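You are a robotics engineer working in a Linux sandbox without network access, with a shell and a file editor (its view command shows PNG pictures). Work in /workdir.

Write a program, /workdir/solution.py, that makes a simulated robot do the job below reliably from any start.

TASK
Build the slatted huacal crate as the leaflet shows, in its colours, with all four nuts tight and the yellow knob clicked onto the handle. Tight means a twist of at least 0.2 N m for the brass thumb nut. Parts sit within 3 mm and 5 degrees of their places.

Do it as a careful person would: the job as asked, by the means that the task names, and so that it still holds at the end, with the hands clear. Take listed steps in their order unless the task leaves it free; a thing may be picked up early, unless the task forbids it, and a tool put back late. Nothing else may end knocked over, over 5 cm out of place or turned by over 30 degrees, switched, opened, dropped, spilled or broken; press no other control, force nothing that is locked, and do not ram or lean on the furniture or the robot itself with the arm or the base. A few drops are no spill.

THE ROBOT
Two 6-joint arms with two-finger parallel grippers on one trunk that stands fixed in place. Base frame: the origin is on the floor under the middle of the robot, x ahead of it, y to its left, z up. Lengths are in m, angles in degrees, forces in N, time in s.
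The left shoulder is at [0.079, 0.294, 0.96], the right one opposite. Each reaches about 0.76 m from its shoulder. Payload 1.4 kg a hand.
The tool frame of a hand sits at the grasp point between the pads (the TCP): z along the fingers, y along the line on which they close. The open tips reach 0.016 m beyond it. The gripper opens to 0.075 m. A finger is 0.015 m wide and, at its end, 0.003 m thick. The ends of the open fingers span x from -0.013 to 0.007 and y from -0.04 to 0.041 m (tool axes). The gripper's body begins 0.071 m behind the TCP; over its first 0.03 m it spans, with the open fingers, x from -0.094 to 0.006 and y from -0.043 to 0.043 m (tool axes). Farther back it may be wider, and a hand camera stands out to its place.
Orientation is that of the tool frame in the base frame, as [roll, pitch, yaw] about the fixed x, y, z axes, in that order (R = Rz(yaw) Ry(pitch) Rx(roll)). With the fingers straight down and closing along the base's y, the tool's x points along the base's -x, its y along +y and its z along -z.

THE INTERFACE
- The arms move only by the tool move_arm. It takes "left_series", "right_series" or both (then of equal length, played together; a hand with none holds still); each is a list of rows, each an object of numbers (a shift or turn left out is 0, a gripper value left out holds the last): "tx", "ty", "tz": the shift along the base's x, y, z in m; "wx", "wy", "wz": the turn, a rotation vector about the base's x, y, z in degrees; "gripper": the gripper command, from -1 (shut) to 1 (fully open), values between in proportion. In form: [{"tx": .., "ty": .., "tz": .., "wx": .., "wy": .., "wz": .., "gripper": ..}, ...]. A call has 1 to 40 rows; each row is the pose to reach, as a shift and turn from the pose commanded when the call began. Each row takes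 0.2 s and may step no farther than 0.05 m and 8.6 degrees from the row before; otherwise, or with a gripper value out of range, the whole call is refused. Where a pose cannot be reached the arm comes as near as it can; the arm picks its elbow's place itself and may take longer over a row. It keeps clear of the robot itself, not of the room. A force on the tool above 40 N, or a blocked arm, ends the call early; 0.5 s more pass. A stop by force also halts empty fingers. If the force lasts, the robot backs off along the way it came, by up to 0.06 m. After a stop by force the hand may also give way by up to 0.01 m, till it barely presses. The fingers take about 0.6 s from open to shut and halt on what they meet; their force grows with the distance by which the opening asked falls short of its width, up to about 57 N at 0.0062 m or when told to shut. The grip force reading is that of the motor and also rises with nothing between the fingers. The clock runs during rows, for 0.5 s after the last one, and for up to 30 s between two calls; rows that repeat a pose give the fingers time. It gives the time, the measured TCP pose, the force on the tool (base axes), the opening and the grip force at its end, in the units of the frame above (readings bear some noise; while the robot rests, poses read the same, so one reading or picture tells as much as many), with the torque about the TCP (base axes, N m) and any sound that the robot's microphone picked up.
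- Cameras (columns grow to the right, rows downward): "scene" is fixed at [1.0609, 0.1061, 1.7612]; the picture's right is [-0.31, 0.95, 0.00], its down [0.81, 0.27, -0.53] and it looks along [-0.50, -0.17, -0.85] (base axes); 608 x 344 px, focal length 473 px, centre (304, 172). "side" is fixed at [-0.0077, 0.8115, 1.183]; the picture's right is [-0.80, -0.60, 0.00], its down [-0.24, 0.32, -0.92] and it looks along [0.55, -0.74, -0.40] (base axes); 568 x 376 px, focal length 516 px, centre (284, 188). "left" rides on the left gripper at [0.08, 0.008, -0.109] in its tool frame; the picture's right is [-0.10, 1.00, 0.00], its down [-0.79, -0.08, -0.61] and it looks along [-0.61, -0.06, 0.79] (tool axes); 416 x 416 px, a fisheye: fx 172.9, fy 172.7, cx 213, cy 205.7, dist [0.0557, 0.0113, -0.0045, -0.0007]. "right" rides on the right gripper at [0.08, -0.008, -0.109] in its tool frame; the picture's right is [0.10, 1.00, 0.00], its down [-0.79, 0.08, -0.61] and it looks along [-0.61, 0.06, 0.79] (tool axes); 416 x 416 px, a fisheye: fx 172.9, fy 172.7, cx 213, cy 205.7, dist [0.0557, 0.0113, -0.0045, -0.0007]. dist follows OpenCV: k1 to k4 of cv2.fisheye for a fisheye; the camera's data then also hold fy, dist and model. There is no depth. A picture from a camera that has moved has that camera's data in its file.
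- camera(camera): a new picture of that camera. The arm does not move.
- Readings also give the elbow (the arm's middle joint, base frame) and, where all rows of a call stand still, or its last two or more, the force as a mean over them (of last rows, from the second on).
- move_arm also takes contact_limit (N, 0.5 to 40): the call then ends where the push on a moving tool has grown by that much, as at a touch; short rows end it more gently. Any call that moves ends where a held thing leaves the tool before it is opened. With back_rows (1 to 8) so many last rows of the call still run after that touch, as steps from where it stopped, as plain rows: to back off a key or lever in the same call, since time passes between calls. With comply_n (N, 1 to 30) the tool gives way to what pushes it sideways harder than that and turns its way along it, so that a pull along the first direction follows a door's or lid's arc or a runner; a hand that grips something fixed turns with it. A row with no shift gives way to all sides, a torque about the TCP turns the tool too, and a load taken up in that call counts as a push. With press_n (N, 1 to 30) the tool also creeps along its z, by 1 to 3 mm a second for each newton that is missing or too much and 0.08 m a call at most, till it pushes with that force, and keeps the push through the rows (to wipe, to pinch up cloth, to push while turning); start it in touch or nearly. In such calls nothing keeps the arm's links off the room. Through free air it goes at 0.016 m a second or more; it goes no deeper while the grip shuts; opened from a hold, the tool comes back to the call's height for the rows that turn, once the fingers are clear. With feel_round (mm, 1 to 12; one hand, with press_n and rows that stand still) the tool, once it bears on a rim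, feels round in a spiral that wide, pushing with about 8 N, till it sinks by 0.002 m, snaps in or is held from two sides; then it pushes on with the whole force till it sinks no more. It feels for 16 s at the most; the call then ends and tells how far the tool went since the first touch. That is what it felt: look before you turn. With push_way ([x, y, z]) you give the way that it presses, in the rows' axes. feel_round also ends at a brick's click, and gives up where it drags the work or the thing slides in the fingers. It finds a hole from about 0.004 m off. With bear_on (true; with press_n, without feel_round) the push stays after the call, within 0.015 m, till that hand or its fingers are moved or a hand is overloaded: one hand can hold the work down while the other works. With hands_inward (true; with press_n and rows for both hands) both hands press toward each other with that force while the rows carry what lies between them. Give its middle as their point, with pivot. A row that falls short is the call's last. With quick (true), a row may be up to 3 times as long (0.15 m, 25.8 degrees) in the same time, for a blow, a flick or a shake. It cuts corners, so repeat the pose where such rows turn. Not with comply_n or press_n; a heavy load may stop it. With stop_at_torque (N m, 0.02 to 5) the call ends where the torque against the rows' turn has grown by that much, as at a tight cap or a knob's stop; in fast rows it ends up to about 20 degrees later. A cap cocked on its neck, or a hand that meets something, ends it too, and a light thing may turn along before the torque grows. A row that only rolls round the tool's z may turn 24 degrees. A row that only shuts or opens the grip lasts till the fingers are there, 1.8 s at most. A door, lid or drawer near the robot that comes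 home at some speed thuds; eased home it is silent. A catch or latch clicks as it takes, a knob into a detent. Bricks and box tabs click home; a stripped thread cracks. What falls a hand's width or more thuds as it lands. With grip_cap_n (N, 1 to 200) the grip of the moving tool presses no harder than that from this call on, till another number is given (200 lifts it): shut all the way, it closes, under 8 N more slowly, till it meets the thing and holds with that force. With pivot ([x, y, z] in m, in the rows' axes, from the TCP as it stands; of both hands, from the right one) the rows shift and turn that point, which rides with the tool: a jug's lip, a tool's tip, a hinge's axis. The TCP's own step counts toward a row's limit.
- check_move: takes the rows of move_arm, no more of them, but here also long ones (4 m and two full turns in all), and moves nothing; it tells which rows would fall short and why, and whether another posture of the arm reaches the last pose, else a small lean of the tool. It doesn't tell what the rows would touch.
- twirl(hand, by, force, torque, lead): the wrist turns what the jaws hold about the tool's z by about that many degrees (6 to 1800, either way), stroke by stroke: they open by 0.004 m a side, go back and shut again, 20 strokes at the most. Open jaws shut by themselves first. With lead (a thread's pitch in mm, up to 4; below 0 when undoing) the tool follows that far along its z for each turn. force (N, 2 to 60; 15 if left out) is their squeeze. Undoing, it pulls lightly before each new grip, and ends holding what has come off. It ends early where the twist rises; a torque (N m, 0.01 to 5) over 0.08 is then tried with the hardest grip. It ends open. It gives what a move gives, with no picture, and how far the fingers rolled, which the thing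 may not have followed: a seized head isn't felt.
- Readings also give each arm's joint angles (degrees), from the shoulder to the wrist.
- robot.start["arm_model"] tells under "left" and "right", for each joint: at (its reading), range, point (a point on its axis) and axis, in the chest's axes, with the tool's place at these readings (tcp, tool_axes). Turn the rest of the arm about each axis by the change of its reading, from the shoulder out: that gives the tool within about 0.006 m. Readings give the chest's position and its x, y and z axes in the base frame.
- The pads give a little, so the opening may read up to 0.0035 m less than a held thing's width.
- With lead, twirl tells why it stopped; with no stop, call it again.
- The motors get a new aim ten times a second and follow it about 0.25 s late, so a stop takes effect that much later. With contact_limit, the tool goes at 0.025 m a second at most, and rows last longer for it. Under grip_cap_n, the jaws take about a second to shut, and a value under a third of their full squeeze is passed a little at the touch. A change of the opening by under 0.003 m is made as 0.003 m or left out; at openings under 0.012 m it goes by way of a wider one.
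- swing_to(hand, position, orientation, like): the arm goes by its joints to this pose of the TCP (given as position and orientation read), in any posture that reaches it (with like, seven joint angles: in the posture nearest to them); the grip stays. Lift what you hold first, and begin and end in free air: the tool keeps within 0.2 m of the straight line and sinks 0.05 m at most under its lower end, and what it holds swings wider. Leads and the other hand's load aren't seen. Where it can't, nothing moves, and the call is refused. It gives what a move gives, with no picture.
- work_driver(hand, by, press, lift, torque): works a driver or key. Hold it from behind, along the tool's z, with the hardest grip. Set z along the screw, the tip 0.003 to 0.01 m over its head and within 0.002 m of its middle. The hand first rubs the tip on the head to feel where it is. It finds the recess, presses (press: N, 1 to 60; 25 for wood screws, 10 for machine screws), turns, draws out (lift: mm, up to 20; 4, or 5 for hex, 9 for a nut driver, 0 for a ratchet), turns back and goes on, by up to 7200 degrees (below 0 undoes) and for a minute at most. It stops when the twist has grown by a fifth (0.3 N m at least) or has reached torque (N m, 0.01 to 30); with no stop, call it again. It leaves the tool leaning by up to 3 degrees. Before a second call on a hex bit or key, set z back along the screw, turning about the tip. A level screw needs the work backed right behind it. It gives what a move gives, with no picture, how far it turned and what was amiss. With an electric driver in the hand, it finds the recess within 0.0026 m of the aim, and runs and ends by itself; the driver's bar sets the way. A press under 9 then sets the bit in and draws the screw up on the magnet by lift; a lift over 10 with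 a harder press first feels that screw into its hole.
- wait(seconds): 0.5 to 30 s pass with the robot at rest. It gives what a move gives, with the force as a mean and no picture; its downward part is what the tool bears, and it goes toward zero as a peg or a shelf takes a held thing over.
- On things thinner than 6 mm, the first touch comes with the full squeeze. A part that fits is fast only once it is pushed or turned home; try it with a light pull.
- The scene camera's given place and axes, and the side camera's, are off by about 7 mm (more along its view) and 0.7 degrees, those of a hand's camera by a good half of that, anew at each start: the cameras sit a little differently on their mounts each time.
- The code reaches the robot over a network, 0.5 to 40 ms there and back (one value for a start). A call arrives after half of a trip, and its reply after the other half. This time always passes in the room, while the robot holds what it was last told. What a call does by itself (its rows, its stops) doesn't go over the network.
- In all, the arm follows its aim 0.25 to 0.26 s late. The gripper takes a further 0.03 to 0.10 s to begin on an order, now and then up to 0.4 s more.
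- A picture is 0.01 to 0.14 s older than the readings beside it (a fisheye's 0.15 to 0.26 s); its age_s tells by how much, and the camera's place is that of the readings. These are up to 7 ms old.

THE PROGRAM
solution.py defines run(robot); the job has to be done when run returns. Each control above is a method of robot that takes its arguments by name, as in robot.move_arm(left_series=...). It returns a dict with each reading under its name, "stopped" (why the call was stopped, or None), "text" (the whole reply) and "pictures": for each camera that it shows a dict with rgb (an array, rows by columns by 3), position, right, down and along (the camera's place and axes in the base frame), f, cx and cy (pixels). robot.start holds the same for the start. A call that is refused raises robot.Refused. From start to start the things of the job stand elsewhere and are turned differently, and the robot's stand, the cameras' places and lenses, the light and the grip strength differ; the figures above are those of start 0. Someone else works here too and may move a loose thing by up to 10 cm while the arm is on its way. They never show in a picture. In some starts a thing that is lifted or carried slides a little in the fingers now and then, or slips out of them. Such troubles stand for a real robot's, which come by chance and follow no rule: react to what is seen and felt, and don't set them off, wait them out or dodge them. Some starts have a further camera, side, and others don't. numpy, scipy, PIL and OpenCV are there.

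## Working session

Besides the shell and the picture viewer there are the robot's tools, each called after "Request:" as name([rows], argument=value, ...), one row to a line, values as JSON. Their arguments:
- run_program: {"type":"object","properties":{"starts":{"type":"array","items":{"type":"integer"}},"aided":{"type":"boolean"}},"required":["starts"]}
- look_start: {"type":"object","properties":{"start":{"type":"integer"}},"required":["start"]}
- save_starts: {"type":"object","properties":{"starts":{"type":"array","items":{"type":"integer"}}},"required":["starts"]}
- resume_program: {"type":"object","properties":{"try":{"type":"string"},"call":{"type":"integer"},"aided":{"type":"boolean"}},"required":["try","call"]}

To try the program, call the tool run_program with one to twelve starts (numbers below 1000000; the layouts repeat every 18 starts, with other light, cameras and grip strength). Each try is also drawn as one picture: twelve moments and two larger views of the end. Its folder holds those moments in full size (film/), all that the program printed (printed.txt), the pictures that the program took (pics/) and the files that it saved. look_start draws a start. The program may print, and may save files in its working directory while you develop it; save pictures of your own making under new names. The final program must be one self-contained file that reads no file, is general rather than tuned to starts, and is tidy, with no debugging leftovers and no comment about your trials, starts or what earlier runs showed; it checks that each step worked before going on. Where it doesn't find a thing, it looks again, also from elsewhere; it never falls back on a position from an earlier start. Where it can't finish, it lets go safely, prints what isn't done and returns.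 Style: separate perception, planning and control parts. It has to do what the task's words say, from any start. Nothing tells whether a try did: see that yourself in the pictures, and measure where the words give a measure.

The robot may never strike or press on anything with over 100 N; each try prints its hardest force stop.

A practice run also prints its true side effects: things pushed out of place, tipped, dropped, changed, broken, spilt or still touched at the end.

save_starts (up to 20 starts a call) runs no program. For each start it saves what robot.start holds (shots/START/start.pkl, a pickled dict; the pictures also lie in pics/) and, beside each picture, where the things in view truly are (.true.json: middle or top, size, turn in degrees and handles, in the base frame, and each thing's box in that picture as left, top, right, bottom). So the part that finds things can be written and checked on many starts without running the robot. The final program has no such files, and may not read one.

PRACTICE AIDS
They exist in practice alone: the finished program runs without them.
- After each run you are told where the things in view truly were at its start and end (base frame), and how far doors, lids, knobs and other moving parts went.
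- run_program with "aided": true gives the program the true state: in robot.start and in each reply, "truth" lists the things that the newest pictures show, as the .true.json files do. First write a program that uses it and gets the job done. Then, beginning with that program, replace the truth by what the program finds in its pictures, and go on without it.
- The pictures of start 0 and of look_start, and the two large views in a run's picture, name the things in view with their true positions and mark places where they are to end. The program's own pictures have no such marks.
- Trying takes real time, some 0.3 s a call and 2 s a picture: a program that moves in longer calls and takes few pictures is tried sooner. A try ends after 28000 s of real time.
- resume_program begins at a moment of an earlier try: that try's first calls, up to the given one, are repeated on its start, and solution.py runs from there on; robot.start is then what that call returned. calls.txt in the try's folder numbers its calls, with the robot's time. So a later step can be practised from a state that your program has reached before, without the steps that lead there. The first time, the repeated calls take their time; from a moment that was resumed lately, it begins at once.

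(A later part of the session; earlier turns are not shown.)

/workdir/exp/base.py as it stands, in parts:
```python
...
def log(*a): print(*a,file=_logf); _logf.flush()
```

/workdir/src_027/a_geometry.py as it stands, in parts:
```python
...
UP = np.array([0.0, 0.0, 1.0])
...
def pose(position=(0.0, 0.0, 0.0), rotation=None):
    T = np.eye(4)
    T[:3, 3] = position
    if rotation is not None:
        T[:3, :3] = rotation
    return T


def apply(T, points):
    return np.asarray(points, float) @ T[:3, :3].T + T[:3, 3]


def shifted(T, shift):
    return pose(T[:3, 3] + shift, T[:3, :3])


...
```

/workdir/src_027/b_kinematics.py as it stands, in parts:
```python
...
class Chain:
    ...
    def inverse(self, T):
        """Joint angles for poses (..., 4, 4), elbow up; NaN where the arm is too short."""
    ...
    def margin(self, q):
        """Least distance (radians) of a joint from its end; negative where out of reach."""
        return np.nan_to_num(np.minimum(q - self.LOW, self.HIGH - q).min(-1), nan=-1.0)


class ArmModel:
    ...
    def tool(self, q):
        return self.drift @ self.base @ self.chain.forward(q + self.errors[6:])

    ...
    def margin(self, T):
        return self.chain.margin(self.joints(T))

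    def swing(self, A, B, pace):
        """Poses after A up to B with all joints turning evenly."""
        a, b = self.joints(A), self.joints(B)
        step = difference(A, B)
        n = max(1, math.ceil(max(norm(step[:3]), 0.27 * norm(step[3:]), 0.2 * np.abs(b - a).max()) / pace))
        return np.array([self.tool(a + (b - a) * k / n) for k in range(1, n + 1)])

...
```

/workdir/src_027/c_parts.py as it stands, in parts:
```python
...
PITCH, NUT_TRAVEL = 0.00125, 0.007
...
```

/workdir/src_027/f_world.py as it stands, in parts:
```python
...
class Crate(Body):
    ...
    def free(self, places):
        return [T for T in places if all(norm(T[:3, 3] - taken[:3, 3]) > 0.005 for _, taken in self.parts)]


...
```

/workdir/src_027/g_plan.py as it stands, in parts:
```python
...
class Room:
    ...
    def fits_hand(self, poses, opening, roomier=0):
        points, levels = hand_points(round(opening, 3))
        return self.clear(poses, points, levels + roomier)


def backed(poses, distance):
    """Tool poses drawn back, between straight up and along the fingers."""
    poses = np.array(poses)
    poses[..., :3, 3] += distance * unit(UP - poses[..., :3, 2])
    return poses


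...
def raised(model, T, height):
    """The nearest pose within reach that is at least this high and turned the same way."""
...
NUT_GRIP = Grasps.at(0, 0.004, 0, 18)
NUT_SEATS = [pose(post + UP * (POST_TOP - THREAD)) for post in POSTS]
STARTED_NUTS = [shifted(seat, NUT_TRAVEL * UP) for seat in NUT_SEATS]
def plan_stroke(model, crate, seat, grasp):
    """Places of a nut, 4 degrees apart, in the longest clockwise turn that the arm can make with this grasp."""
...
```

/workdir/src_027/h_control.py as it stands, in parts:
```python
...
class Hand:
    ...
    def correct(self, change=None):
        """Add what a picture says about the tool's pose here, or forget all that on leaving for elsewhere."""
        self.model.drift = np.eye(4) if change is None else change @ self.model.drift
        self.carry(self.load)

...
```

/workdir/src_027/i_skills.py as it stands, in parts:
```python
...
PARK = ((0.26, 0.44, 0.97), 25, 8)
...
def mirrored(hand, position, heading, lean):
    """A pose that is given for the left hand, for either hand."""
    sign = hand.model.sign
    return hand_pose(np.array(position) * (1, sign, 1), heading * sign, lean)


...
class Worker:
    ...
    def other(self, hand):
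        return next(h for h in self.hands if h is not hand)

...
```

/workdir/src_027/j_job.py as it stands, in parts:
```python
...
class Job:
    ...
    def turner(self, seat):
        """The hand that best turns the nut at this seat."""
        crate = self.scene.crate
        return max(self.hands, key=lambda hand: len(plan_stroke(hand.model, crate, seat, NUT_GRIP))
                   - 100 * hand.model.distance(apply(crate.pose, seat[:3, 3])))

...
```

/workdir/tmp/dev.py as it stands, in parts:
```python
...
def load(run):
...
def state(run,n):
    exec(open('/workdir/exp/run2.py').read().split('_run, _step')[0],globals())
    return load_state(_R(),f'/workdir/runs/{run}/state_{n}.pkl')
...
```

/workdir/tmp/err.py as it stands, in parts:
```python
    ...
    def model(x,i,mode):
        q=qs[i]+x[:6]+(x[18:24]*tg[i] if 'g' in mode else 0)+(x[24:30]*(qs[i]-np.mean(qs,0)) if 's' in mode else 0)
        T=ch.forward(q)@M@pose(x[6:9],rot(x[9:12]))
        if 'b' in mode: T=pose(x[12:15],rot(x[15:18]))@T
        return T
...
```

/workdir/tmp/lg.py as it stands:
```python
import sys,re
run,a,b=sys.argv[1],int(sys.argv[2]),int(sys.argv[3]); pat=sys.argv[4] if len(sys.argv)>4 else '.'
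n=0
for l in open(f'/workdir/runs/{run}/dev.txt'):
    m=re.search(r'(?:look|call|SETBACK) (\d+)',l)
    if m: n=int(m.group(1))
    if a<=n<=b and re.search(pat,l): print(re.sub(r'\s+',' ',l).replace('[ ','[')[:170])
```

```bash
cd /workdir; cat > tmp/t1.py <<'E'
exec(open('/workdir/tmp/dev.py').read())
for run,n in (('027_start36',969),('027_start42',1039)):
    J=state(run,n); W=J.worker; sc=J.scene
    seat=[s for s,st in zip(NUT_SEATS,STARTED_NUTS) if not sc.crate.free([st])][0]
    hand=J.turner(seat); print(run,hand.side,[h.side for h in W.away],'seat',apply(sc.crate.pose,seat[:3,3]))
    for h in J.hands:
        print(h.side,h.tool[:3,3],np.degrees(h.joints).round(),np.degrees(h.model.margin(h.tool)), len(plan_stroke(h.model,sc.crate,seat,NUT_GRIP)))
    oth=W.other(hand)
    def show(h,goal,op):
        room=W.room(h); print(' goal',goal[:3,3],np.degrees(h.model.chain.inverse(goal)).round(),np.degrees(h.model.margin(goal)))
        for height in np.arange(.79,1.04,.02):
            up,down=raised(h.model,h.tool,height),raised(h.model,goal,height)
            if up is None or down is None: print('  ',round(height,2),up is None,down is None); continue
            path=h.model.swing(up,down,.008); c=room.fits_hand(path,op,2)
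            print('  ',round(height,2),(up[:3,3]-h.tool[:3,3]).round(2),(down[:3,3]-goal[:3,3]).round(2),''.join('.' if k else 'X' for k in c))
    print('park'); oth.correct(); show(oth,mirrored(oth,*PARK),oth.opening)
    print('go'); goal=backed(sc.crate.pose@shifted(plan_stroke(hand.model,sc.crate,seat,NUT_GRIP)[0],NUT_TRAVEL*UP)@NUT_GRIP,.03); hand.correct(); show(hand,goal,.037)
E
python tmp/t1.py; cat src/b_kinematics.py
```

```text
027_start36 right ['left'] seat [ 0.314 -0.064  0.854]
left [ 0.314 -0.065  0.88 ] [-54.  46.  61.  79.  17. 117.] 1.127942224665081 56
right [ 0.261 -0.439  0.975] [-35.  -4. 109.  66.  -2.  -7.] 22.012218369148226 56
park
 goal [0.26 0.44 0.97] [ 34.  -4. 110.  66.   1.   9.] 24.803141137409835
   0.79 True False
   0.81 True False
   0.83 True False
   0.85 True False
   0.87 True False
   0.89 True False
   0.91 True False
   0.93 True False
   0.95 True False
   0.97 True False
   0.99 True False
   1.01 True False
   1.03 True False
go
 goal [ 0.321 -0.067  0.911] [  40.   21.   94.   73.  -16. -116.] 3.948808013675879
   0.79 [-0.  0.  0.] [-0. -0.  0.] ..................................................................................................XXXXXX..
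   0.81 [-0.  0.  0.] [-0. -0.  0.] ..................................................................................................XXXXXX..
   0.83 [-0.  0.  0.] [-0. -0.  0.] ..................................................................................................XXXXXX..
   0.85 [-0.  0.  0.] [-0. -0.  0.] ..................................................................................................XXXXXX..
   0.87 [-0.  0.  0.] [-0. -0.  0.] ..................................................................................................XXXXXX..
   0.89 [-0.  0.  0.] [-0. -0.  0.] ..................................................................................................XXXXXX..
   0.91 [-0.  0.  0.] [-0. -0.  0.] ..................................................................................................XXXXXX..
   0.93 [-0.  0.  0.] [-0.   -0.    0.02] ....................................................................................................X.....
   0.95 [-0.  0.  0.] [-0.   -0.    0.04] ..........................................................................................................
   0.97 [-0.  0.  0.] [-0.   -0.    0.06] ..........................................................................................................
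   0.99 [-0.    0.    0.01] [-0.06 -0.05  0.08] ..........................................................................................................
   1.01 False True
   1.03 False True
027_start42 right ['left'] seat [ 0.426 -0.058  0.854]
left [nan nan nan] [-41.  nan  nan  nan  25.  74.] -57.29577951308232 31
right [ 0.262 -0.442  0.971] [-35.  -3. 108.  65.  -3.  -6.] 22.90084578013398 55
park
 goal [0.26 0.44 0.97] [ 34.  -4. 110.  66.   1.   9.] 23.43608033372769
   0.79 True False
   0.81 True False
   0.83 True False
   0.85 True False
   0.87 True False
   0.89 True False
   0.91 True False
   0.93 True False
   0.95 True False
   0.97 True False
   0.99 True False
   1.01 True False
   1.03 True False
go
 goal [ 0.433 -0.062  0.911] [  31.   44.   58.   85.  -16. -115.] 5.092597256717724
   0.79 [-0.  0.  0.] [-0. -0.  0.] .....................................................................................................
   0.81 [-0.  0.  0.] [-0. -0.  0.] .....................................................................................................
   0.83 [-0.  0.  0.] [-0. -0.  0.] .....................................................................................................
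   0.85 [-0.  0.  0.] [-0. -0.  0.] .....................................................................................................
   0.87 [-0.  0.  0.] [-0. -0.  0.] .....................................................................................................
   0.89 [-0.  0.  0.] [-0. -0.  0.] .....................................................................................................
   0.91 [-0.  0.  0.] [-0. -0.  0.] .....................................................................................................
   0.93 [-0.  0.  0.] [-0.02 -0.01  0.02] .....................................................................................................
   0.95 [-0.  0.  0.] [-0.03 -0.02  0.04] .....................................................................................................
   0.97 [-0.  0.  0.] [-0.07 -0.04  0.06] .....................................................................................................
   0.99 [-0.    0.    0.02] [-0.13 -0.09  0.08] .....................................................................................................
   1.01 False True
   1.03 False True

# --------------------------------------------------------------------------------------
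# Kinematics
# --------------------------------------------------------------------------------------

class Chain:
    """Closed-form kinematics of one arm. Angles: swing, shoulder, elbow, wrist, side, roll."""

    OFFSET, UPPER, FORE_X, FORE_Z, WRIST, TOOL_X, TOOL_Z = 0.02, 0.264, 0.245, 0.06, 0.074, 0.044, 0.1663
    LOW = np.radians([-140.0, -35.0, 28.0, -88.0, -88.0, -118.0])
    HIGH = np.radians([140.0, 118.0, 175.0, 88.0, 88.0, 118.0])

    def __init__(self, base, mirror):
        self.base = np.asarray(base, float)
        self.mirror = mirror

    def frames(self, q):
        """Points on the six axes, the axes, and the tool's pose."""
        R = rot_z(q[0])
        points, axes = [self.base], [UP]
        p = self.base + R[:, 0] * self.OFFSET
        for angle, link in ((q[1], (0, 0, self.UPPER)), (q[2] - math.pi / 2, (self.FORE_X, 0, self.FORE_Z)),
                            (q[3] - math.pi / 2, (0, 0, -self.WRIST))):
            points.append(p)
            axes.append(R[:, 1])
            R = R @ rot_y(angle)
            p = p + R @ link
        points += [p, p]
        axes.append(-R[:, 0])
        R = R @ rot_x(-q[4])
        axes.append(-R[:, 2])
        R = R @ rot_z(-q[5]) @ np.diag([-1.0, 1.0, -1.0])
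        return np.array(points), np.array(axes), pose(p + R @ (self.TOOL_X, 0, self.TOOL_Z), R)

    def forward(self, q):
        return self.frames(q)[2]

    def inverse(self, T):
        """Joint angles for poses (..., 4, 4), elbow up; NaN where the arm is too short."""
        x, z = T[..., :3, 0], T[..., :3, 2]
        w = T[..., :3, 3] - self.TOOL_X * x - self.TOOL_Z * z - self.base
        swing = np.arctan2(w[..., 1], w[..., 0])
        c, s = np.cos(swing), np.sin(swing)
        z_out, z_side, z_up = z[..., 0] * c + z[..., 1] * s, z[..., 1] * c - z[..., 0] * s, z[..., 2]
        pitch = np.arctan2(-z_out, -z_up)
        side = -np.arcsin(np.clip(z_side, -1, 1))
        hinge = np.stack([np.cos(pitch) * c, np.cos(pitch) * s, -np.sin(pitch)], -1)
        roll = np.arctan2((hinge * T[..., :3, 1]).sum(-1), -(hinge * x).sum(-1))
        out = np.hypot(w[..., 0], w[..., 1]) - self.OFFSET + self.WRIST * np.sin(pitch)
        up = w[..., 2] + self.WRIST * np.cos(pitch)
        fore = math.hypot(self.FORE_X, self.FORE_Z)
        with np.errstate(invalid='ignore'):
            bend = np.arccos((out ** 2 + up ** 2 - self.UPPER ** 2 - fore ** 2) / (2 * self.UPPER * fore))
        shoulder = np.arctan2(out, up) - np.arctan2(fore * np.sin(bend), self.UPPER + fore * np.cos(bend))
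        elbow = bend + math.atan2(self.FORE_Z, self.FORE_X)
        return np.stack([swing, shoulder, elbow, wrap(pitch + math.pi - shoulder - elbow), side, roll], -1)

    def margin(self, q):
        """Least distance (radians) of a joint from its end; negative where out of reach."""
        return np.nan_to_num(np.minimum(q - self.LOW, self.HIGH - q).min(-1), nan=-1.0)


class ArmModel:
    """Where the tool truly is for given joint readings: the chain and its calibration."""

    def __init__(self, side):
        self.sign = 1 if side == 'left' else -1
        self.chain = Chain((0.06, 0.3 * self.sign, 0.96), -self.sign)
        self.set_errors(np.zeros(12))

    def set_errors(self, errors):
        """A shift and a turn of the arm's base, then the joints' offsets."""
        self.errors = errors
        self.base = displaced(pose(self.chain.base), errors[:6]) @ pose(-self.chain.base)
        self.drift = np.eye(4)

    def tool(self, q):
        return self.drift @ self.base @ self.chain.forward(q + self.errors[6:])

    def joints(self, T):
        return self.chain.inverse(inv(self.drift @ self.base) @ T) - self.errors[6:]

    def margin(self, T):
        return self.chain.margin(self.joints(T))

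    def swing(self, A, B, pace):
        """Poses after A up to B with all joints turning evenly."""
        a, b = self.joints(A), self.joints(B)
        step = difference(A, B)
        n = max(1, math.ceil(max(norm(step[:3]), 0.27 * norm(step[3:]), 0.2 * np.abs(b - a).max()) / pace))
        return np.array([self.tool(a + (b - a) * k / n) for k in range(1, n + 1)])

    def bearing(self, point):
        return math.atan2(point[1] - self.chain.base[1], point[0] - self.chain.base[0])

    def distance(self, point):
        return math.hypot(point[1] - self.chain.base[1], point[0] - self.chain.base[0])
```

```bash
cd /workdir; cat tmp/cl.py; python tmp/cl.py 027_start42 1003 1040 | cut -c1-230
```

```text
import pickle,sys,numpy as np
np.set_printoptions(suppress=True,linewidth=200)
run,a,b=sys.argv[1],int(sys.argv[2]),int(sys.argv[3]); f=open(f'/workdir/runs/{run}/log.pkl','rb')
while True:
    try: n,name,kw,r=pickle.load(f)
    except EOFError: break
    if n>b: break
    if n<a or name=='camera': continue
    for s in ('left','right'):
        if s+'_series' in kw:
            rows=kw[s+'_series']; l=rows[-1]
            print(n,s[0],len(rows),'cmd',*['%.0f'%(l.get(k,0)*1e3) for k in('tx','ty','tz')],'/',*['%.0f'%l.get(k,0) for k in('wx','wy','wz')],'g%.2f'%l['gripper'] if 'gripper' in l else '','pos',*['%.1f'%(x*1e3) for x in r[s+'_position']],'yaw %.1f'%r[s+'_orientation'][2],'F',*['%.0f'%x for x in r[s+'_force']],'T',*r[s+'_torque'],'w %.1f'%(r[s+'_grip_width']*1e3),(r['stopped'] or '')[:70])
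1003 l 4 cmd 2 3 -16 / -0 -0 -0  pos 295.0 471.5 764.3 yaw -119.9 F -0 -1 0 T -0.04 -0.01 -0.01 w 42.0 
1004 l 2 cmd -1 -0 -3 / -0 0 0  pos 294.4 472.2 761.6 yaw -119.6 F -0 1 1 T -0.03 0.01 0.03 w 42.0 
1005 l 2 cmd -1 -1 -1 / -0 0 0  pos 293.6 471.5 760.9 yaw -119.7 F -1 0 -0 T 0.03 -0.04 0.02 w 42.0 
1006 l 1 cmd 0 0 0 / 0 0 0 g-1.00 pos 293.7 471.2 760.9 yaw -119.7 F -1 0 -0 T 0.03 0.01 -0.06 w 24.0 
1007 l 2 cmd 0 0 0 / 0 0 0  pos 293.9 470.7 760.7 yaw -119.8 F 0 -1 2 T 0.02 0.0 0.0 w 24.0 
1008 l 4 cmd 0 -1 16 / -0 0 -0  pos 290.1 467.7 772.5 yaw -119.9 F 0 0 -0 T 0.0 -0.01 -0.01 w 24.0 
1009 l 3 cmd -4 -7 28 / -0 0 0  pos 287.8 461.1 800.1 yaw -120.1 F 0 2 -1 T -0.01 -0.04 0.0 w 24.0 
1010 l 20 cmd 139 -523 105 / -2 1 -41  pos 428.0 -60.7 905.9 yaw -160.1 F -1 1 -0 T -0.02 -0.01 0.0 w 24.0 
1012 l 6 cmd 8 1 -11 / 1 -0 0  pos 434.8 -58.6 895.8 yaw -159.9 F -0 1 -0 T 0.02 -0.01 0.0 w 24.0 
1013 l 6 cmd 0 -1 -1 / 0 0 0  pos 436.2 -60.3 896.3 yaw -159.8 F -1 0 -1 T -0.01 0.02 0.02 w 24.0 
1015 l 6 cmd -2 -1 -5 / 0 0 -0  pos 433.0 -60.9 887.1 yaw -160.4 F -0 -1 -0 T -0.01 0.05 -0.02 w 24.0 
1016 l 6 cmd 0 -1 3 / -0 -0 0  pos 432.3 -61.8 890.6 yaw -160.4 F -1 -0 -1 T -0.02 0.02 -0.01 w 24.0 
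1018 l 6 cmd 1 0 -0 / -0 -0 0  pos 433.4 -63.1 891.3 yaw -160.2 F 3 -3 0 T 0.03 0.02 -0.02 w 24.0 
1019 l 6 cmd 0 1 -1 / 0 0 0  pos 435.0 -62.2 892.4 yaw -160.0 F -1 1 -1 T -0.01 0.02 0.0 w 24.0 
1021 l 6 cmd -1 1 -1 / 0 0 -0  pos 434.2 -60.7 888.7 yaw -160.1 F 1 0 -1 T 0.02 0.02 0.0 w 24.0 
1023 l 6 cmd -1 -1 1 / -0 -0 -0  pos 433.1 -59.8 886.9 yaw -160.3 F 1 -0 -0 T 0.0 0.01 0.01 w 24.0 
1024 l 6 cmd 0 -1 3 / -0 -0 -0  pos 434.5 -61.6 893.4 yaw -160.0 F 0 -0 -1 T 0.0 -0.03 0.02 w 24.0 
1026 l 6 cmd -2 5 -3 / 0 0 -0  pos 431.1 -57.0 887.3 yaw -160.3 F 0 0 -0 T 0.03 0.01 0.0 w 24.0 
1027 l 6 cmd 1 -0 2 / -0 0 0  pos 431.9 -58.9 892.5 yaw -160.1 F 2 -2 0 T 0.0 0.02 0.02 w 24.0 
1028 l 9 cmd 0 1 -15 / 0 0 0  pos 433.1 -56.6 886.3 yaw -159.8 F -1 2 1 T 0.01 0.02 -0.02 w 24.0 
1029 l 4 cmd 1 1 17 / -1 -1 0  pos 432.6 -56.4 892.6 yaw -159.8 F 0 0 -0 T 0.01 -0.04 -0.03 w 24.0 
1030 l 6 cmd -1 -6 -1 / 1 1 -0  pos 433.4 -61.7 896.0 yaw -160.0 F -1 1 -1 T 0.0 -0.02 0.01 w 24.0 
1031 l 6 cmd -1 -0 -3 / 0 0 -0  pos 431.7 -62.0 894.0 yaw -160.1 F -0 0 0 T -0.01 0.0 -0.01 w 24.0 
1033 l 10 cmd 0 -0 -16 / 0 0 0  pos 431.2 -62.0 886.5 yaw -160.0 F 1 0 4 T 0.0 0.03 -0.01 w 24.0 
1034 l 1 cmd -1 0 14 / -0 -0 0  pos 430.7 -61.3 891.2 yaw -160.1 F -1 3 -1 T 0.0 -0.02 0.01 w 24.0 
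1035 l 6 cmd 2 0 -1 / 0 0 -0  pos 432.5 -61.5 891.8 yaw -160.2 F -2 1 -1 T -0.03 0.03 0.01 w 24.0 
1036 l 9 cmd 0 -0 -14 / 0 0 0  pos 432.3 -62.3 881.1 yaw -160.2 F -1 -0 1 T -0.04 0.01 0.01 w 24.0 
1037 l 18 cmd -1 -3 0 / -2 -6 -136  pos 434.9 -64.6 882.3 yaw 62.5 F -6 5 1 T -0.16 -0.58 0.08 w 24.0 
1038 l 2 cmd 3 1 5 / 2 -0 0  pos 448.0 -76.2 892.7 yaw 61.7 F -5 4 1 T -0.03 -0.16 -0.09 w 24.0 
1039 l 1 cmd 0 0 0 / 0 0 0 g-0.07 pos 450.1 -77.4 884.8 yaw 62.3 F -2 1 1 T -0.17 -0.26 0.0 w 35.2 
1040 r 2 cmd -1 2 -1 / -0 -0 -0  pos 269.2 -444.1 974.0 yaw 150.2 F -0 -1 1 T -0.02 0.0 0.0 w 35.6 
```

```bash
cd /workdir; grep -n "^knob" runs/027_start46/dev.txt; awk '/^rod /{f=1} f' runs/027_start46/dev.txt | tail -n +45 | cut -c1-200
```

```text
      load 40/40 40/40 [0.  0.2 0.7] [ 0.  -0.3  0.1]
      at [-1.4 -0.4 -2.8] [-0.9 -4.3  0. ]
== step call 1377 cpu 145 t 2144.9
pick right knob [ 0.429 -0.447  0.74 ] grasp 0.0 0.0 True t 2144.9
    look 1383 [ 0.1 -1.1 -0.9] 0.05  flo0/0 *kno36/40
    look 1386 [-0.4  0.6 -0.7] 0.03  flo0/0 *kno34/40
    at [ 0.   0.6 -0.2]
    width 0.0227 0.0236
put right knob [ 0.32 -0.16  0.74] 15.0
    look 1396 [-0.4  1.1 -0.5] 0.03  flo419/875
      load 13/21 13/21 [-1.1  0.  -0. ] [ 0. -0.  0.]
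    look 1403 [-0.2 -0.5  0.9] 0.08  flo373/779 *kno39/40
== step call 1403 cpu 149 t 2186.6
pick left knob [ 0.321 -0.158  0.74 ] grasp 0.0 30.0 True t 2153.1
SETBACK 1406 the left arm was stopped: out of reach
== step call 1406 cpu 149 t 2198.8
pick left knob [ 0.321 -0.158  0.74 ] grasp 0.0 30.0 True t 2198.8
SETBACK 1407 the left arm was stopped: out of reach
== step call 1408 cpu 149 t 2202.6
pick left knob [ 0.321 -0.158  0.74 ] grasp 0.0 30.0 True t 2202.6
SETBACK 1409 the left arm was stopped: out of reach
== step call 1410 cpu 149 t 2204.2
pick left knob [ 0.321 -0.158  0.74 ] grasp 0.0 30.0 True t 2204.2
SETBACK 1411 the left arm was stopped: out of reach
== end call 1416
```

```bash
cd /workdir; cat > tmp/jl.py <<'E'
import pickle,sys,numpy as np
run,a,b=sys.argv[1],int(sys.argv[2]),int(sys.argv[3]); f=open(f'/workdir/runs/{run}/log.pkl','rb')
while True:
    try: n,name,kw,r=pickle.load(f)
    except EOFError: break
    if n>b: break
    if n<a or name=='camera': continue
    for s in ('left','right'):
        if s+'_series' in kw: print(n,s[0],len(kw[s+'_series']),r[s+'_joint angles'],r[s+'_position'],r[s+'_orientation'],r[s+'_force'],(r['text'].split('\n')[0] if len(sys.argv)>4 else '')[:260])
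E
python tmp/jl.py 027_start42 1036 1039 t; python tmp/jl.py 027_start46 1403 1416 t; python tmp/cl.py 027_start46 1403 1416; python tmp/jl.py 027_start36 966 969 t
```

```text
1036 l 9 [46.4, 54.3, 0.0, 47.3, 66.1, 109.9, 63.5] [0.4323, -0.0623, 0.8811] [-177.4, 23.1, -160.2] [-1.1, -0.3, 0.8] time_s: 1597.0
1037 l 18 [40.6, 61.2, 0.0, 34.0, 77.1, 64.7, -74.9] [0.4349, -0.0646, 0.8823] [178.8, 26.3, 62.5] [-5.6, 4.6, 1.0] time_s: 1601.2
1038 l 2 [40.7, 67.5, 0.0, 19.7, 82.0, 64.9, -74.2] [0.448, -0.0762, 0.8927] [175.7, 26.9, 61.7] [-5.1, 4.0, 1.2] time_s: 1602.1
1039 l 1 [40.6, 70.6, 0.0, 15.2, 83.6, 64.8, -73.8] [0.4501, -0.0774, 0.8848] [176.1, 26.9, 62.3] [-2.2, 1.4, 1.1] time_s: 1603.1
1404 r 10 [-34.2, -3.4, 0.0, 109.9, 69.6, 90.0, -9.2] [0.2459, -0.435, 0.9689] [-179.4, 3.9, 155.0] [0.0, 0.7, -0.5] time_s: 2189.6
1405 l 20 [19.3, 25.1, 0.0, 75.2, 77.1, 103.3, -46.1] [0.4261, 0.2448, 0.9844] [168.9, -7.7, 115.6] [-2.5, 1.8, -1.2] time_s: 2194.4
1406 l 20 [66.5, 54.1, 0.0, 40.5, 87.8, 115.9, -79.8] [0.3485, -0.0831, 0.9509] [177.7, -25.9, 33.7] [0.6, -1.9, 0.2] time_s: 2198.8
1407 l 12 [77.2, 66.3, 0.0, 47.2, 67.0, 120.2, -88.5] [0.2912, -0.1678, 0.8277] [179.8, -30.2, 14.2] [0.1, 0.7, 0.7] time_s: 2201.7
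1408 l 4 [77.4, 66.2, 0.0, 45.5, 69.9, 120.2, -88.4] [0.2887, -0.1659, 0.8359] [-179.1, -30.2, 13.5] [0.1, 0.8, -0.4] time_s: 2202.6
1409 l 2 [77.4, 66.2, 0.0, 45.5, 69.8, 120.2, -88.4] [0.2885, -0.1662, 0.8357] [-179.1, -30.2, 13.5] [0.6, 1.3, 0.4] time_s: 2203.5
1410 l 4 [77.5, 66.2, 0.0, 45.4, 70.0, 120.2, -88.4] [0.2882, -0.1664, 0.8367] [-179.2, -30.2, 13.5] [0.3, -0.8, -0.4] time_s: 2204.2
1411 l 2 [77.5, 66.6, 0.0, 45.9, 68.5, 120.6, -88.3] [0.2894, -0.1685, 0.8318] [-179.9, -30.6, 13.9] [0.0, 1.1, -0.7] time_s: 2205.1
1412 l 4 [77.5, 66.6, 0.0, 45.9, 68.5, 120.6, -88.3] [0.2894, -0.1685, 0.8319] [-179.9, -30.6, 13.9] [-0.1, 0.5, 0.6] time_s: 2205.8
1413 l 20 [36.5, 34.8, 0.0, 67.0, 77.9, 111.4, -56.5] [0.4374, 0.1384, 0.9698] [167.6, -17.5, 88.9] [-0.6, 1.2, -0.8] time_s: 2210.5
1414 l 20 [-14.8, 5.7, 0.0, 100.1, 70.4, 99.1, -17.7] [0.3133, 0.4079, 0.9755] [170.1, 0.9, 177.4] [0.5, 0.3, 1.5] time_s: 2215.0
1415 l 7 [-30.5, -3.0, 0.0, 109.8, 67.9, 94.7, -6.2] [0.2547, 0.4359, 0.9677] [174.8, 4.8, -155.7] [-0.1, 0.1, -0.3] time_s: 2216.9
1416 r 2 [-34.3, -3.5, 0.0, 109.7, 69.7, 89.9, -9.5] [0.2455, -0.4353, 0.9702] [-179.4, 4.0, 155.1] [0.0, -0.3, -0.2] time_s: 2217.9
1404 r 10 cmd -66 -267 168 / -0 -7 -40  pos 245.9 -435.0 968.9 yaw 155.0 F 0 1 -0 T -0.01 -0.01 -0.01 w 33.8 
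1405 l 20 cmd 171 -190 11 / 16 14 -88 g0.06 pos 426.1 244.8 984.4 yaw 115.6 F -2 2 -1 T -0.01 -0.04 0.03 w 40.0 
1406 l 20 cmd -109 -362 -38 / 24 4 -87 g0.06 pos 348.5 -83.1 950.9 yaw 33.7 F 1 -2 0 T 0.05 -0.03 0.01 w 40.0 
1407 l 12 cmd -56 -85 -139 / 4 -3 -19 g0.06 pos 291.2 -167.8 827.7 yaw 14.2 F 0 1 1 T 0.01 0.03 0.01 w 40.0 
1408 l 4 cmd -10 -2 44 / -0 -0 -0  pos 288.7 -165.9 835.9 yaw 13.5 F 0 1 -0 T 0.01 -0.04 -0.01 w 40.0 
1409 l 2 cmd 3 -2 -24 / -0 -1 0 g0.06 pos 288.5 -166.2 835.7 yaw 13.5 F 1 1 0 T 0.02 0.03 -0.04 w 40.0 
1410 l 4 cmd -10 -2 44 / -0 -0 -0  pos 288.2 -166.4 836.7 yaw 13.5 F 0 -1 -0 T 0.01 0.03 -0.01 w 40.0 
1411 l 2 cmd 4 -1 -25 / -0 -1 0 g0.06 pos 289.4 -168.5 831.8 yaw 13.9 F 0 1 -1 T 0.03 -0.03 -0.03 w 40.0 
1412 l 4 cmd -11 -2 44 / -0 -0 -0  pos 289.4 -168.5 831.9 yaw 13.9 F -0 0 1 T 0.0 -0.01 0.0 w 40.0 
1413 l 20 cmd 148 307 143 / -19 -1 69  pos 437.4 138.4 969.8 yaw 88.9 F -1 1 -1 T 0.04 0.0 0.0 w 40.0 
1414 l 20 cmd -123 269 4 / -17 -11 88  pos 313.3 407.9 975.5 yaw 177.4 F 0 0 2 T -0.01 0.03 0.03 w 40.0 
1415 l 7 cmd -59 28 -7 / -4 -4 27  pos 254.7 435.9 967.7 yaw -155.7 F -0 0 -0 T 0.01 0.01 0.0 w 40.0 
1416 r 2 cmd -1 -0 1 / 0 -0 0  pos 245.5 -435.3 970.2 yaw 155.1 F 0 -0 -0 T -0.01 0.03 -0.01 w 33.8 
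966 l 20 [54.3, 36.4, 0.0, 77.0, 53.9, 74.0, -58.3] [0.318, -0.0763, 0.887] [177.2, 20.1, 65.0] [-2.6, 1.8, -0.9] time_s: 1513.4
967 l 7 [54.3, 44.4, 0.0, 63.5, 76.9, 73.3, -116.6] [0.3176, -0.0755, 0.8851] [176.8, 17.1, 9.3] [-1.5, 1.8, -0.3] time_s: 1515.3
968 l 2 [54.4, 45.6, 0.0, 61.3, 78.6, 73.2, -116.8] [0.3175, -0.0773, 0.886] [177.3, 17.5, 9.2] [0.8, -0.8, -1.0] time_s: 1516.3
969 l 1 [54.4, 45.7, 0.0, 60.8, 79.2, 73.2, -116.9] [0.3175, -0.0771, 0.8872] [177.4, 17.5, 9.2] [-0.2, -0.2, -0.3] time_s: 1517.2
```

```bash
cd /workdir; cat > tmp/t2.py <<'E'
import pickle,sys,glob,numpy as np,re
for run in sorted(glob.glob('/workdir/runs/02[3-7]*/log.pkl')):
    f=open(run,'rb'); mx={'left':[], 'right':[]}
    while True:
        try: n,name,kw,r=pickle.load(f)
        except EOFError: break
        if name!='move_arm': continue
        t=r['text']
        for s in mx:
            if s+'_series' in kw:
                mx[s].append(r[s+'_joint angles'][0])
                if 'as far as' in t or 'itself' in t:
                    print(run.split('/')[-2],n,s,r[s+'_joint angles'],r[s+'_position'],[l for l in t.split('\n') if 'as far as' in l or 'itself' in l][0][:330])
    print(run.split('/')[-2],{s:(min(v),max(v)) for s,v in mx.items() if v})
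E
python tmp/t2.py | cut -c1-420
```

```text
023_start10 {'left': (-35.5, 56.8), 'right': (-35.7, 60.1)}
023_start12 {'left': (-35.7, 56.5), 'right': (-34.1, 62.2)}
023_start13 1022 right [36.3, 19.9, 0.0, 87.5, 56.8, 88.4, -29.7] [0.3846, -0.0829, 0.9501] right hand out of reach, approached as far as the arm can: row 6 (row 6: the arm would meet the other arm; short by 0.012 m and 5.0 degrees)
023_start13 1066 right [36.4, 21.3, 0.0, 85.7, 58.1, 88.3, -29.8] [0.3863, -0.0801, 0.9492] right hand out of reach, approached as far as the arm can: row 6 (row 6: the arm would meet the other arm; short by 0.011 m and 4.0 degrees)
023_start13 1110 right [36.3, 21.7, 0.0, 84.5, 59.7, 87.8, -30.9] [0.3855, -0.0812, 0.9515] right hand out of reach, approached as far as the arm can: row 6 (row 6: the arm would meet the other arm; short by 0.007 m and 3.0 degrees)
023_start13 1154 right [35.9, 21.7, 0.0, 84.4, 60.5, 86.7, -31.8] [0.383, -0.0827, 0.9514] right hand out of reach, approached as far as the arm can: row 6 (row 6: the arm would meet the other arm; short by 0.005 m and 2.0 degrees)
023_start13 1198 right [36.1, 20.5, 0.0, 85.6, 59.6, 85.9, -32.8] [0.3812, -0.0806, 0.9538] right hand out of reach, approached as far as the arm can: row 7 (row 7: the arm would meet the other arm; short by 0.02 m and 8.0 degrees)
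023_start13 1242 right [36.2, 20.5, 0.0, 85.6, 59.1, 87.0, -31.6] [0.3832, -0.0813, 0.9543] right hand out of reach, approached as far as the arm can: row 6 (row 6: the arm would meet the other arm; short by 0.005 m and 2.0 degrees)
023_start13 1286 right [36.2, 21.1, 0.0, 85.5, 59.1, 87.7, -31.0] [0.3845, -0.0825, 0.9512] right hand out of reach, approached as far as the arm can: row 6 (row 6: the arm would meet the other arm; short by 0.007 m and 3.0 degrees)
023_start13 1330 right [36.0, 21.0, 0.0, 85.3, 59.1, 87.3, -31.7] [0.3854, -0.0822, 0.9525] right hand out of reach, approached as far as the arm can: row 6 (row 6: the arm would meet the other arm; short by 0.006 m and 2.0 degrees)
023_start13 {'left': (-34.1, 58.0), 'right': (-39.7, 60.9)}
023_start16 {'left': (-34.9, 59.4), 'right': (-34.8, 60.8)}
023_start17 {'left': (-34.2, 46.3), 'right': (-35.5, 58.2)}
023_start2 1947 right [37.5, 45.0, 0.0, 48.8, 87.6, 85.8, -43.0] [0.4017, -0.0598, 0.9493] right hand out of reach, approached as far as the arm can: row 7 (row 7: joint 4 at its end (1 is at the shoulder); short by 0.004 m and 3.0 degrees)
023_start2 {'left': (-37.1, 49.3), 'right': (-46.4, 68.3)}
023_start3 {'left': (-54.8, 60.1), 'right': (-49.7, 58.1)}
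023_start5 {'left': (-36.1, 66.6), 'right': (-34.9, 60.1)}
023_start7 2106 right [38.1, 44.3, 0.0, 51.6, 87.4, 81.1, -49.0] [0.3882, -0.0519, 0.9422] right hand out of reach, approached as far as the arm can: row 7 (row 7: joint 4 at its end (1 is at the shoulder); short by 0.005 m and 5.0 degrees)
023_start7 2107 right [34.6, 39.7, 0.0, 59.2, 87.6, 82.8, -47.2] [0.3812, -0.0921, 0.9461] right hand out of reach, approached as far as the arm can: row 5 (row 5: joint 4 at its end (1 is at the shoulder); short by 0.027 m and 6.0 degrees)
023_start7 {'left': (-34.2, 59.7), 'right': (-49.2, 58.3)}
024_start17 2061 right [-5.0, 37.2, 0.0, 92.1, 68.0, 45.2, -117.5] [0.4275, -0.2426, 0.8458] right hand out of reach, approached as far as the arm can: row 14 (row 14: joint 6 at its end (1 is at the shoulder); short by 0.007 m and 0.0 degrees)
024_start17 2065 right [-5.6, 37.5, 0.0, 92.0, 68.0, 45.3, -117.6] [0.4285, -0.2462, 0.8446] right hand out of reach, approached as far as the arm can: row 2 (row 2: joint 6 at its end (1 is at the shoulder); short by 0.007 m and 0.0 degrees)
024_start17 2066 right [-6.0, 37.8, 0.0, 91.7, 68.0, 45.7, -117.5] [0.4292, -0.2503, 0.8428] right hand out of reach, approached as far as the arm can: row 2 (row 2: joint 6 at its end (1 is at the shoulder); short by 0.007 m and 0.0 degrees)
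024_start17 2067 right [-6.6, 38.3, 0.0, 91.2, 68.2, 45.9, -117.9] [0.431, -0.2541, 0.8412] right hand out of reach, approached as far as the arm can: row 2 (row 2: joint 6 at its end (1 is at the shoulder); short by 0.007 m and 1.0 degrees)
024_start17 2069 right [-11.3, 48.8, 0.0, 60.3, 87.7, 57.6, -91.8] [0.4648, -0.3278, 0.8824] right hand out of reach, approached as far as the arm can: row 9 (row 9: joint 4 at its end (1 is at the shoulder); short by 0.026 m and 8.0 degrees)
024_start17 {'left': (-34.5, 58.1), 'right': (-35.8, 59.5)}
024_start2 {'left': (-34.7, 47.5), 'right': (-49.0, 69.1)}
025_start21 1769 left [61.9, 55.5, 0.0, 36.7, 86.8, 112.2, -88.6] [0.3805, -0.0815, 0.9485] left hand out of reach, approached as far as the arm can: row 12 (row 12: joint 4 at its end (1 is at the shoulder); short by 0.022 m and 5.0 degrees)
025_start21 {'left': (-54.7, 74.3), 'right': (-49.0, 61.8)}
025_start23 {'left': (-35.8, 58.4), 'right': (-35.4, 64.9)}
025_start35 {'left': (-34.0, 67.4), 'right': (-35.0, 58.6)}
026_start23 {'left': (-34.5, 37.3), 'right': (-34.7, 56.5)}
027_start36 {'left': (-34.3, 57.0), 'right': (-44.9, 60.9)}
027_start37 {'left': (-34.1, 69.7), 'right': (-45.1, 58.6)}
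027_start40 {'left': (-34.9, 65.0), 'right': (-43.0, 70.2)}
027_start42 {'left': (-38.8, 56.7), 'right': (-35.5, 65.7)}
027_start44 {'left': (-34.3, 57.7), 'right': (-61.7, 63.3)}
027_start45 {'left': (-34.4, 59.1), 'right': (-34.9, 69.5)}
027_start46 1406 left [66.5, 54.1, 0.0, 40.5, 87.8, 115.9, -79.8] [0.3485, -0.0831, 0.9509] left hand out of reach, approached as far as the arm can: row 19 (row 19: joint 4 at its end (1 is at the shoulder); short by 0.024 m and 4.0 degrees)
027_start46 1407 left [77.2, 66.3, 0.0, 47.2, 67.0, 120.2, -88.5] [0.2912, -0.1678, 0.8277] left hand out of reach, approached as far as the arm can: row 11 (row 11: the arm would meet the robot's body; short by 0.012 m and 0.0 degrees)
027_start46 1408 left [77.4, 66.2, 0.0, 45.5, 69.9, 120.2, -88.4] [0.2887, -0.1659, 0.8359] left hand out of reach, approached as far as the arm can: row 2 (row 2: the arm would meet the robot's body; short by 0.012 m and 0.0 degrees)
027_start46 1409 left [77.4, 66.2, 0.0, 45.5, 69.8, 120.2, -88.4] [0.2885, -0.1662, 0.8357] left hand out of reach, approached as far as the arm can: row 1 (row 1: the arm would meet the robot's body; short by 0.021 m and 1.0 degrees)
027_start46 1410 left [77.5, 66.2, 0.0, 45.4, 70.0, 120.2, -88.4] [0.2882, -0.1664, 0.8367] left hand out of reach, approached as far as the arm can: row 1 (row 1: the arm would meet the robot's body; short by 0.013 m and 0.0 degrees)
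027_start46 1411 left [77.5, 66.6, 0.0, 45.9, 68.5, 120.6, -88.3] [0.2894, -0.1685, 0.8318] left hand out of reach, approached as far as the arm can: row 1 (row 1: the arm would meet the robot's body; short by 0.014 m and 0.0 degrees)
027_start46 1412 left [77.5, 66.6, 0.0, 45.9, 68.5, 120.6, -88.3] [0.2894, -0.1685, 0.8319] left hand out of reach, approached as far as the arm can: row 1 (row 1: the arm would meet the robot's body; short by 0.014 m and 0.0 degrees)
027_start46 {'left': (-35.8, 77.5), 'right': (-35.1, 61.4)}
027_start47 1245 right [37.2, 19.4, 0.0, 88.2, 54.1, 86.4, -25.3] [0.3813, -0.0664, 0.951] right hand out of reach, approached as far as the arm can: row 6 (row 6: the arm would meet the other arm; short by 0.015 m and 6.0 degrees)
027_start47 1289 right [37.6, 19.6, 0.0, 87.0, 56.0, 86.9, -25.3] [0.3784, -0.0669, 0.9544] right hand out of reach, approached as far as the arm can: row 6 (row 6: the arm would meet the other arm; short by 0.013 m and 5.0 degrees)
027_start47 1333 right [37.4, 20.8, 0.0, 85.8, 57.8, 86.7, -26.9] [0.378, -0.0701, 0.9511] right hand out of reach, approached as far as the arm can: row 6 (row 6: the arm would meet the other arm; short by 0.008 m and 3.0 degrees)
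027_start47 1386 right [37.2, 20.7, 0.0, 86.4, 57.5, 85.1, -28.4] [0.3759, -0.0687, 0.9487] right hand out of reach, approached as far as the arm can: row 7 (row 7: the arm would meet the other arm; short by 0.022 m and 8.0 degrees)
027_start47 {'left': (-42.9, 62.8), 'right': (-36.3, 61.7)}
027_start48 {'left': (-36.6, 57.8), 'right': (-34.2, 72.8)}
027_start49 {'left': (-34.3, 70.4), 'right': (-43.9, 59.1)}
027_start50 {'left': (-34.0, 49.4), 'right': (-49.9, 63.8)}
027_start51 {'left': (-44.7, 61.6), 'right': (-33.9, 62.4)}
```

```bash
cd /workdir; cat tmp/rep027.txt; grep -n "SETBACK" runs/027_start47/dev.txt; python tmp/lg.py 027_start47 990 1413 | grep -v "^    stroke\|flo[0-9]*/[0-9]* *$" | cut -c1-170 | head -150
```

```text
done 36
119:SETBACK 260 the red part is not where it was
197:SETBACK 360 a slat sticks on the posts
337:SETBACK 548 the right arm was stopped: stopped in row 5 (right hand): the held thing left the tool; the commanded pose is now the measured one
495:SETBACK 768 the left arm was stopped: stopped in row 13 (left hand): the held thing left the tool; the commanded pose is now the measured one
601:SETBACK 1037 the nut part is not where it was
707:SETBACK 1269 there is no nut part to be had
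730:SETBACK 1313 there is no nut part to be had
758:SETBACK 1366 the grasp on the nut part failed
781:SETBACK 1410 there is no nut part to be had
 stroke 216 w 0.0256 [-0.6 0. -0.4] [0.02 0.02 0.02] [385.2 33.5 94.3] 1510.6 
 stroke 215 w 0.0261 [-3.2 1.1 -0.4] [0.01 -0.1 0.01] [384.7 33.7 94.2] 1527.2 
 stroke 215 w 0.0257 [-0.9 -0.7 -0.1] [0.01 -0.04 0. ] [385.3 33.8 94.2] 1544.1 
 stroke 215 w 0.0246 [-3.6 1.8 0. ] [-0.11 -0.18 0.12] [385.8 33.8 94.4] 1559.0 
 stroke 15 w 0.0254 [-1.2 0.3 -0.3] [-0.03 -0.08 0.04] stopped in row 3 (left hand): the torque grew by the amount [386. 33.8 94.3] 1569.3 
 lift 0.00021105715566156527 
== step call 1032 cpu 118 t 1571.3 
pick left nut [0.639 0.581 0.74 ] grasp 0.0 39.0 True t 1571.3 
 look 1034 [0. 0. 0.] 0.0 *nut31/54 
 refound nut [0.6384 0.5884 0.74 ] [array([0.611 , 0.6304, 0.74 ])] 
 look 1037 [0. 0. 0.] 0.0 *nut28/51 
SETBACK 1037 the nut part is not where it was 
== step call 1038 cpu 119 t 1579.9 
pick left nut [0.611 0.63 0.74 ] grasp 0.0 39.0 True t 1579.9 
 look 1040 [-0. 0. 0.] 0.0 *nut30/54 
 look 1042 [0. 0. 0.] 0.0 *nut35/51 
 at [-2.9 0.3 -1.1] 
 width 0.0237 0.026 
nut left [-0.095 0.062 0.114] 42 t 1592.6 
 load 1/9 1/9 [1.1 0. 0.1] [0. 0. 0.] 
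 over [6.5 -0.5 16.7] 
 load 5/9 5/9 [1.6 0. 0.1] [0. 0. 0.] 
 over [3. 0.9 4.6] 
 load 6/10 6/10 [1.5 0. 0.1] [0. -0. 0.] 
 over [2.1 0.4 0.1] 
 load 6/10 6/10 [0.6 0. 0. ] [-0. 0. -0.] 
 over [0.1 0.2 0.1] 
 peck [0. 5.] [-0.7 4.4 -3.3] [0.9 0.2 0. ] 
 load 5/9 8/9 [-14. 0.1 3. ] [-0. 0. -0.] 
 peck [0. 0.] [-0.1 -1.5 2.9] [0. -0.9 6.3] 
 peck [1.3 0. ] [1.5 -0.3 2.7] [0.1 -0.2 5.6] 
 peck [-1.3 0. ] [-1.4 1.5 3.1] [1.7 -2.8 4.5] 
 peck [-0.6 1.1] [-1. 0. 2.9] [0.7 -0.4 4.3] 
 peck [0.7 -1.1] [0.8 -3.5 2.9] [0.2 -0.7 4.8] 
 peck [-0.7 -1.1] [-0.4 -1.4 2.6] [0. -0.4 4.4] 
 peck [0.7 1.1] [-0. 1.8 2.7] [-1. -0.7 4.4] 
 peck [2.6 0. ] [2.9 -0.7 -1.2] [-0.2 0.4 2. ] 
 peck [-2.6 0. ] [-1.9 0. 2.4] [0.5 -1.5 7.8] 
 peck [1.8 1.8] [1.8 0.7 2.4] [0.9 -0.9 4.7] 
 peck [-1.8 -1.8] [-2.1 -2.4 2.4] [1.3 0. 3.7] 
 peck [-1.8 1.8] [-2.4 0.8 2.5] [-0.1 -0.7 3.4] 
 peck [1.8 -1.8] [2. -2.7 2.3] [-0.3 -0.9 4.3] 
 load 4/10 4/10 [-0. 0. -0.] [0. 0. 0.] 
 over [0.5 -1. 3.4] 
 load 4/8 4/8 [0.5 0.1 0. ] [-0. 0. -0.] 
 over [1.6 -0.9 2.4] 
 load 5/8 8/9 [6.9 -0. -2.9] [-0. 0. -0.] 
 over [6.5 0.8 -4.5] 
 load 8/10 8/10 [-0.1 -0. -0. ] [0. -0. -0.] 
 over [-1.2 -0.2 -0.6] 
 load 8/10 8/10 [-0.2 0. -0. ] [-0. 0. 0.] 
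 over [0.2 -0. 0.1] 
 peck [0. 5.] [-1.7 3.6 -0.1] [-0.3 -0.1 2.9] 
 load 7/10 7/10 [0.1 0.1 -0. ] [0. -0. 0.] 
 peck [0. 0.] [-0. -0.6 -1.3] [-0.4 -0.1 1. ] 
 peck [1.3 0. ] [0.7 -1.8 -0.1] [-0.8 2.3 2. ] 
 peck [-1.3 0. ] [-1.6 -0.4 -4.6] [0.4 -0.4 1.2] 
 turned [-0.3 0.2 7.9] [-1.6 1.1 -0.8] [-0.02 -0.02 0.02] 
== step call 1138 cpu 128 t 1738.0 
run down right [-0.095 0.062 0.114] 
 by colour [-0.004 0. 0. ] 
 stroke 215 w 0.0263 [-1.2 -1.7 -0.5] [0.04 -0.11 0.02] [378.1 31.6 94.5] 1767.7 
 stroke 215 w 0.0256 [0.2 -0.3 -0.8] [0.01 0. 0.06] [377.9 30.7 94.5] 1784.8 
 stroke 216 w 0.0246 [2. 0.8 0.6] [-0.02 -0.02 0. ] [378.2 31.1 94.3] 1802.5 
 stroke 216 w 0.0251 [0.1 -1.4 0.3] [0.01 0.08 0.03] [378.6 30.8 94.1] 1819.2 
 stroke 215 w 0.0257 [-1.3 -0.6 0.1] [-0.02 0. 0.03] [378.6 30.8 94.1] 1833.6 
 stroke 215 w 0.0263 [-0.5 -1.3 1.2] [-0.01 0.02 0.01] [379. 30.9 93.9] 1849.6 
 stroke 215 w 0.0244 [-1.8 -2. 0.3] [0.05 -0.05 0.06] [379.2 31.1 94. ] 1863.6 
 stroke 215 w 0.0251 [-0.4 -0.8 0.2] [0.01 -0.05 0.04] [379.4 31.3 94. ] 1877.9 
 stroke 215 w 0.0257 [-1. -1. -0.5] [-0.05 0.06 0.07] [380.3 31.7 94.1] 1892.4 
 stroke 74 w 0.0261 [-0.1 0.3 -1. ] [0.02 0.09 -0.03] stopped in row 10 (right hand): the torque grew by the amoun [379.9 31.4 94. ] 1903.9 
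 lift 1.6534454108212365e-05 
== step call 1225 cpu 136 t 1905.9 
 look 1230 [0.6 1.2 0.1] 0.05 
 look 1232 [0. 0. 0.] 0.0 
 look 1234 [0. 0. -0.] 0.0 
 look 1251 [0. -0. -0.] 0.0 
 look 1253 [0.2 1.4 0.1] 0.09 
 look 1261 [-1.1 -0.8 -0.9] 0.06 flo353/712 rod24/70 
 look 1269 [-0.1 0.6 -0.4] 0.03 
SETBACK 1269 there is no nut part to be had 
== step call 1270 cpu 141 t 1961.6 
 look 1274 [-0.7 1.8 1. ] 0.09 
 look 1276 [0. 0. 0.] 0.0 
 look 1278 [0. 0. 0.] 0.0 
 look 1295 [-0. 0. 0.] 0.0 
 look 1297 [-0. 0.2 0.3] 0.04 
 look 1305 [-0.6 -1. -0.5] 0.08 flo360/728 rod27/73 
 look 1313 [-0.4 0.3 -0.7] 0.02 
SETBACK 1313 there is no nut part to be had 
== step call 1314 cpu 146 t 2012.9 
 look 1318 [-0.7 2.1 0.9] 0.1 
 look 1320 [0. 0. 0.] 0.0 
 look 1322 [0. 0. 0.] 0.0 
 look 1339 [0. -0. 0.] 0.0 
 look 1341 [0.8 0.7 -0.2] 0.1 
 look 1349 [-0.4 -1.2 -0.3] 0.07 flo382/744 rod27/72 
 found nut [0.4389 0.2932 0.74 ] 
pick left nut [0.439 0.293 0.74 ] grasp 0.0 32.0 True t 2055.0 
 look 1354 [-0.1 -0.3 0.3] 0.01 flo118/295 *nut17/55 
 look 1356 [-0.2 -0.2 0.3] 0.07 flo125/231 *nut19/53 
 at [-0.6 -0.3 -0.1] 
 width 0.0088 0.026 
 gone nut [0.4465 0.2854 0.74 ] 
SETBACK 1366 the grasp on the nut part failed 
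== step call 1367 cpu 151 t 2072.4 
 look 1373 [0. 0. -0.] 0.0 
 look 1375 [0. 0. 0.] 0.0 
 look 1392 [0. -0. 0.] 0.0 
 look 1394 [-0.1 -0. -0.2] 0.05 
 look 1402 [-0.7 -1.3 -0.7] 0.1 flo363/730 rod28/80 
 look 1410 [0. -0.2 -0.4] 0.05 
SETBACK 1410 there is no nut part to be had 
== end call 1413 
```

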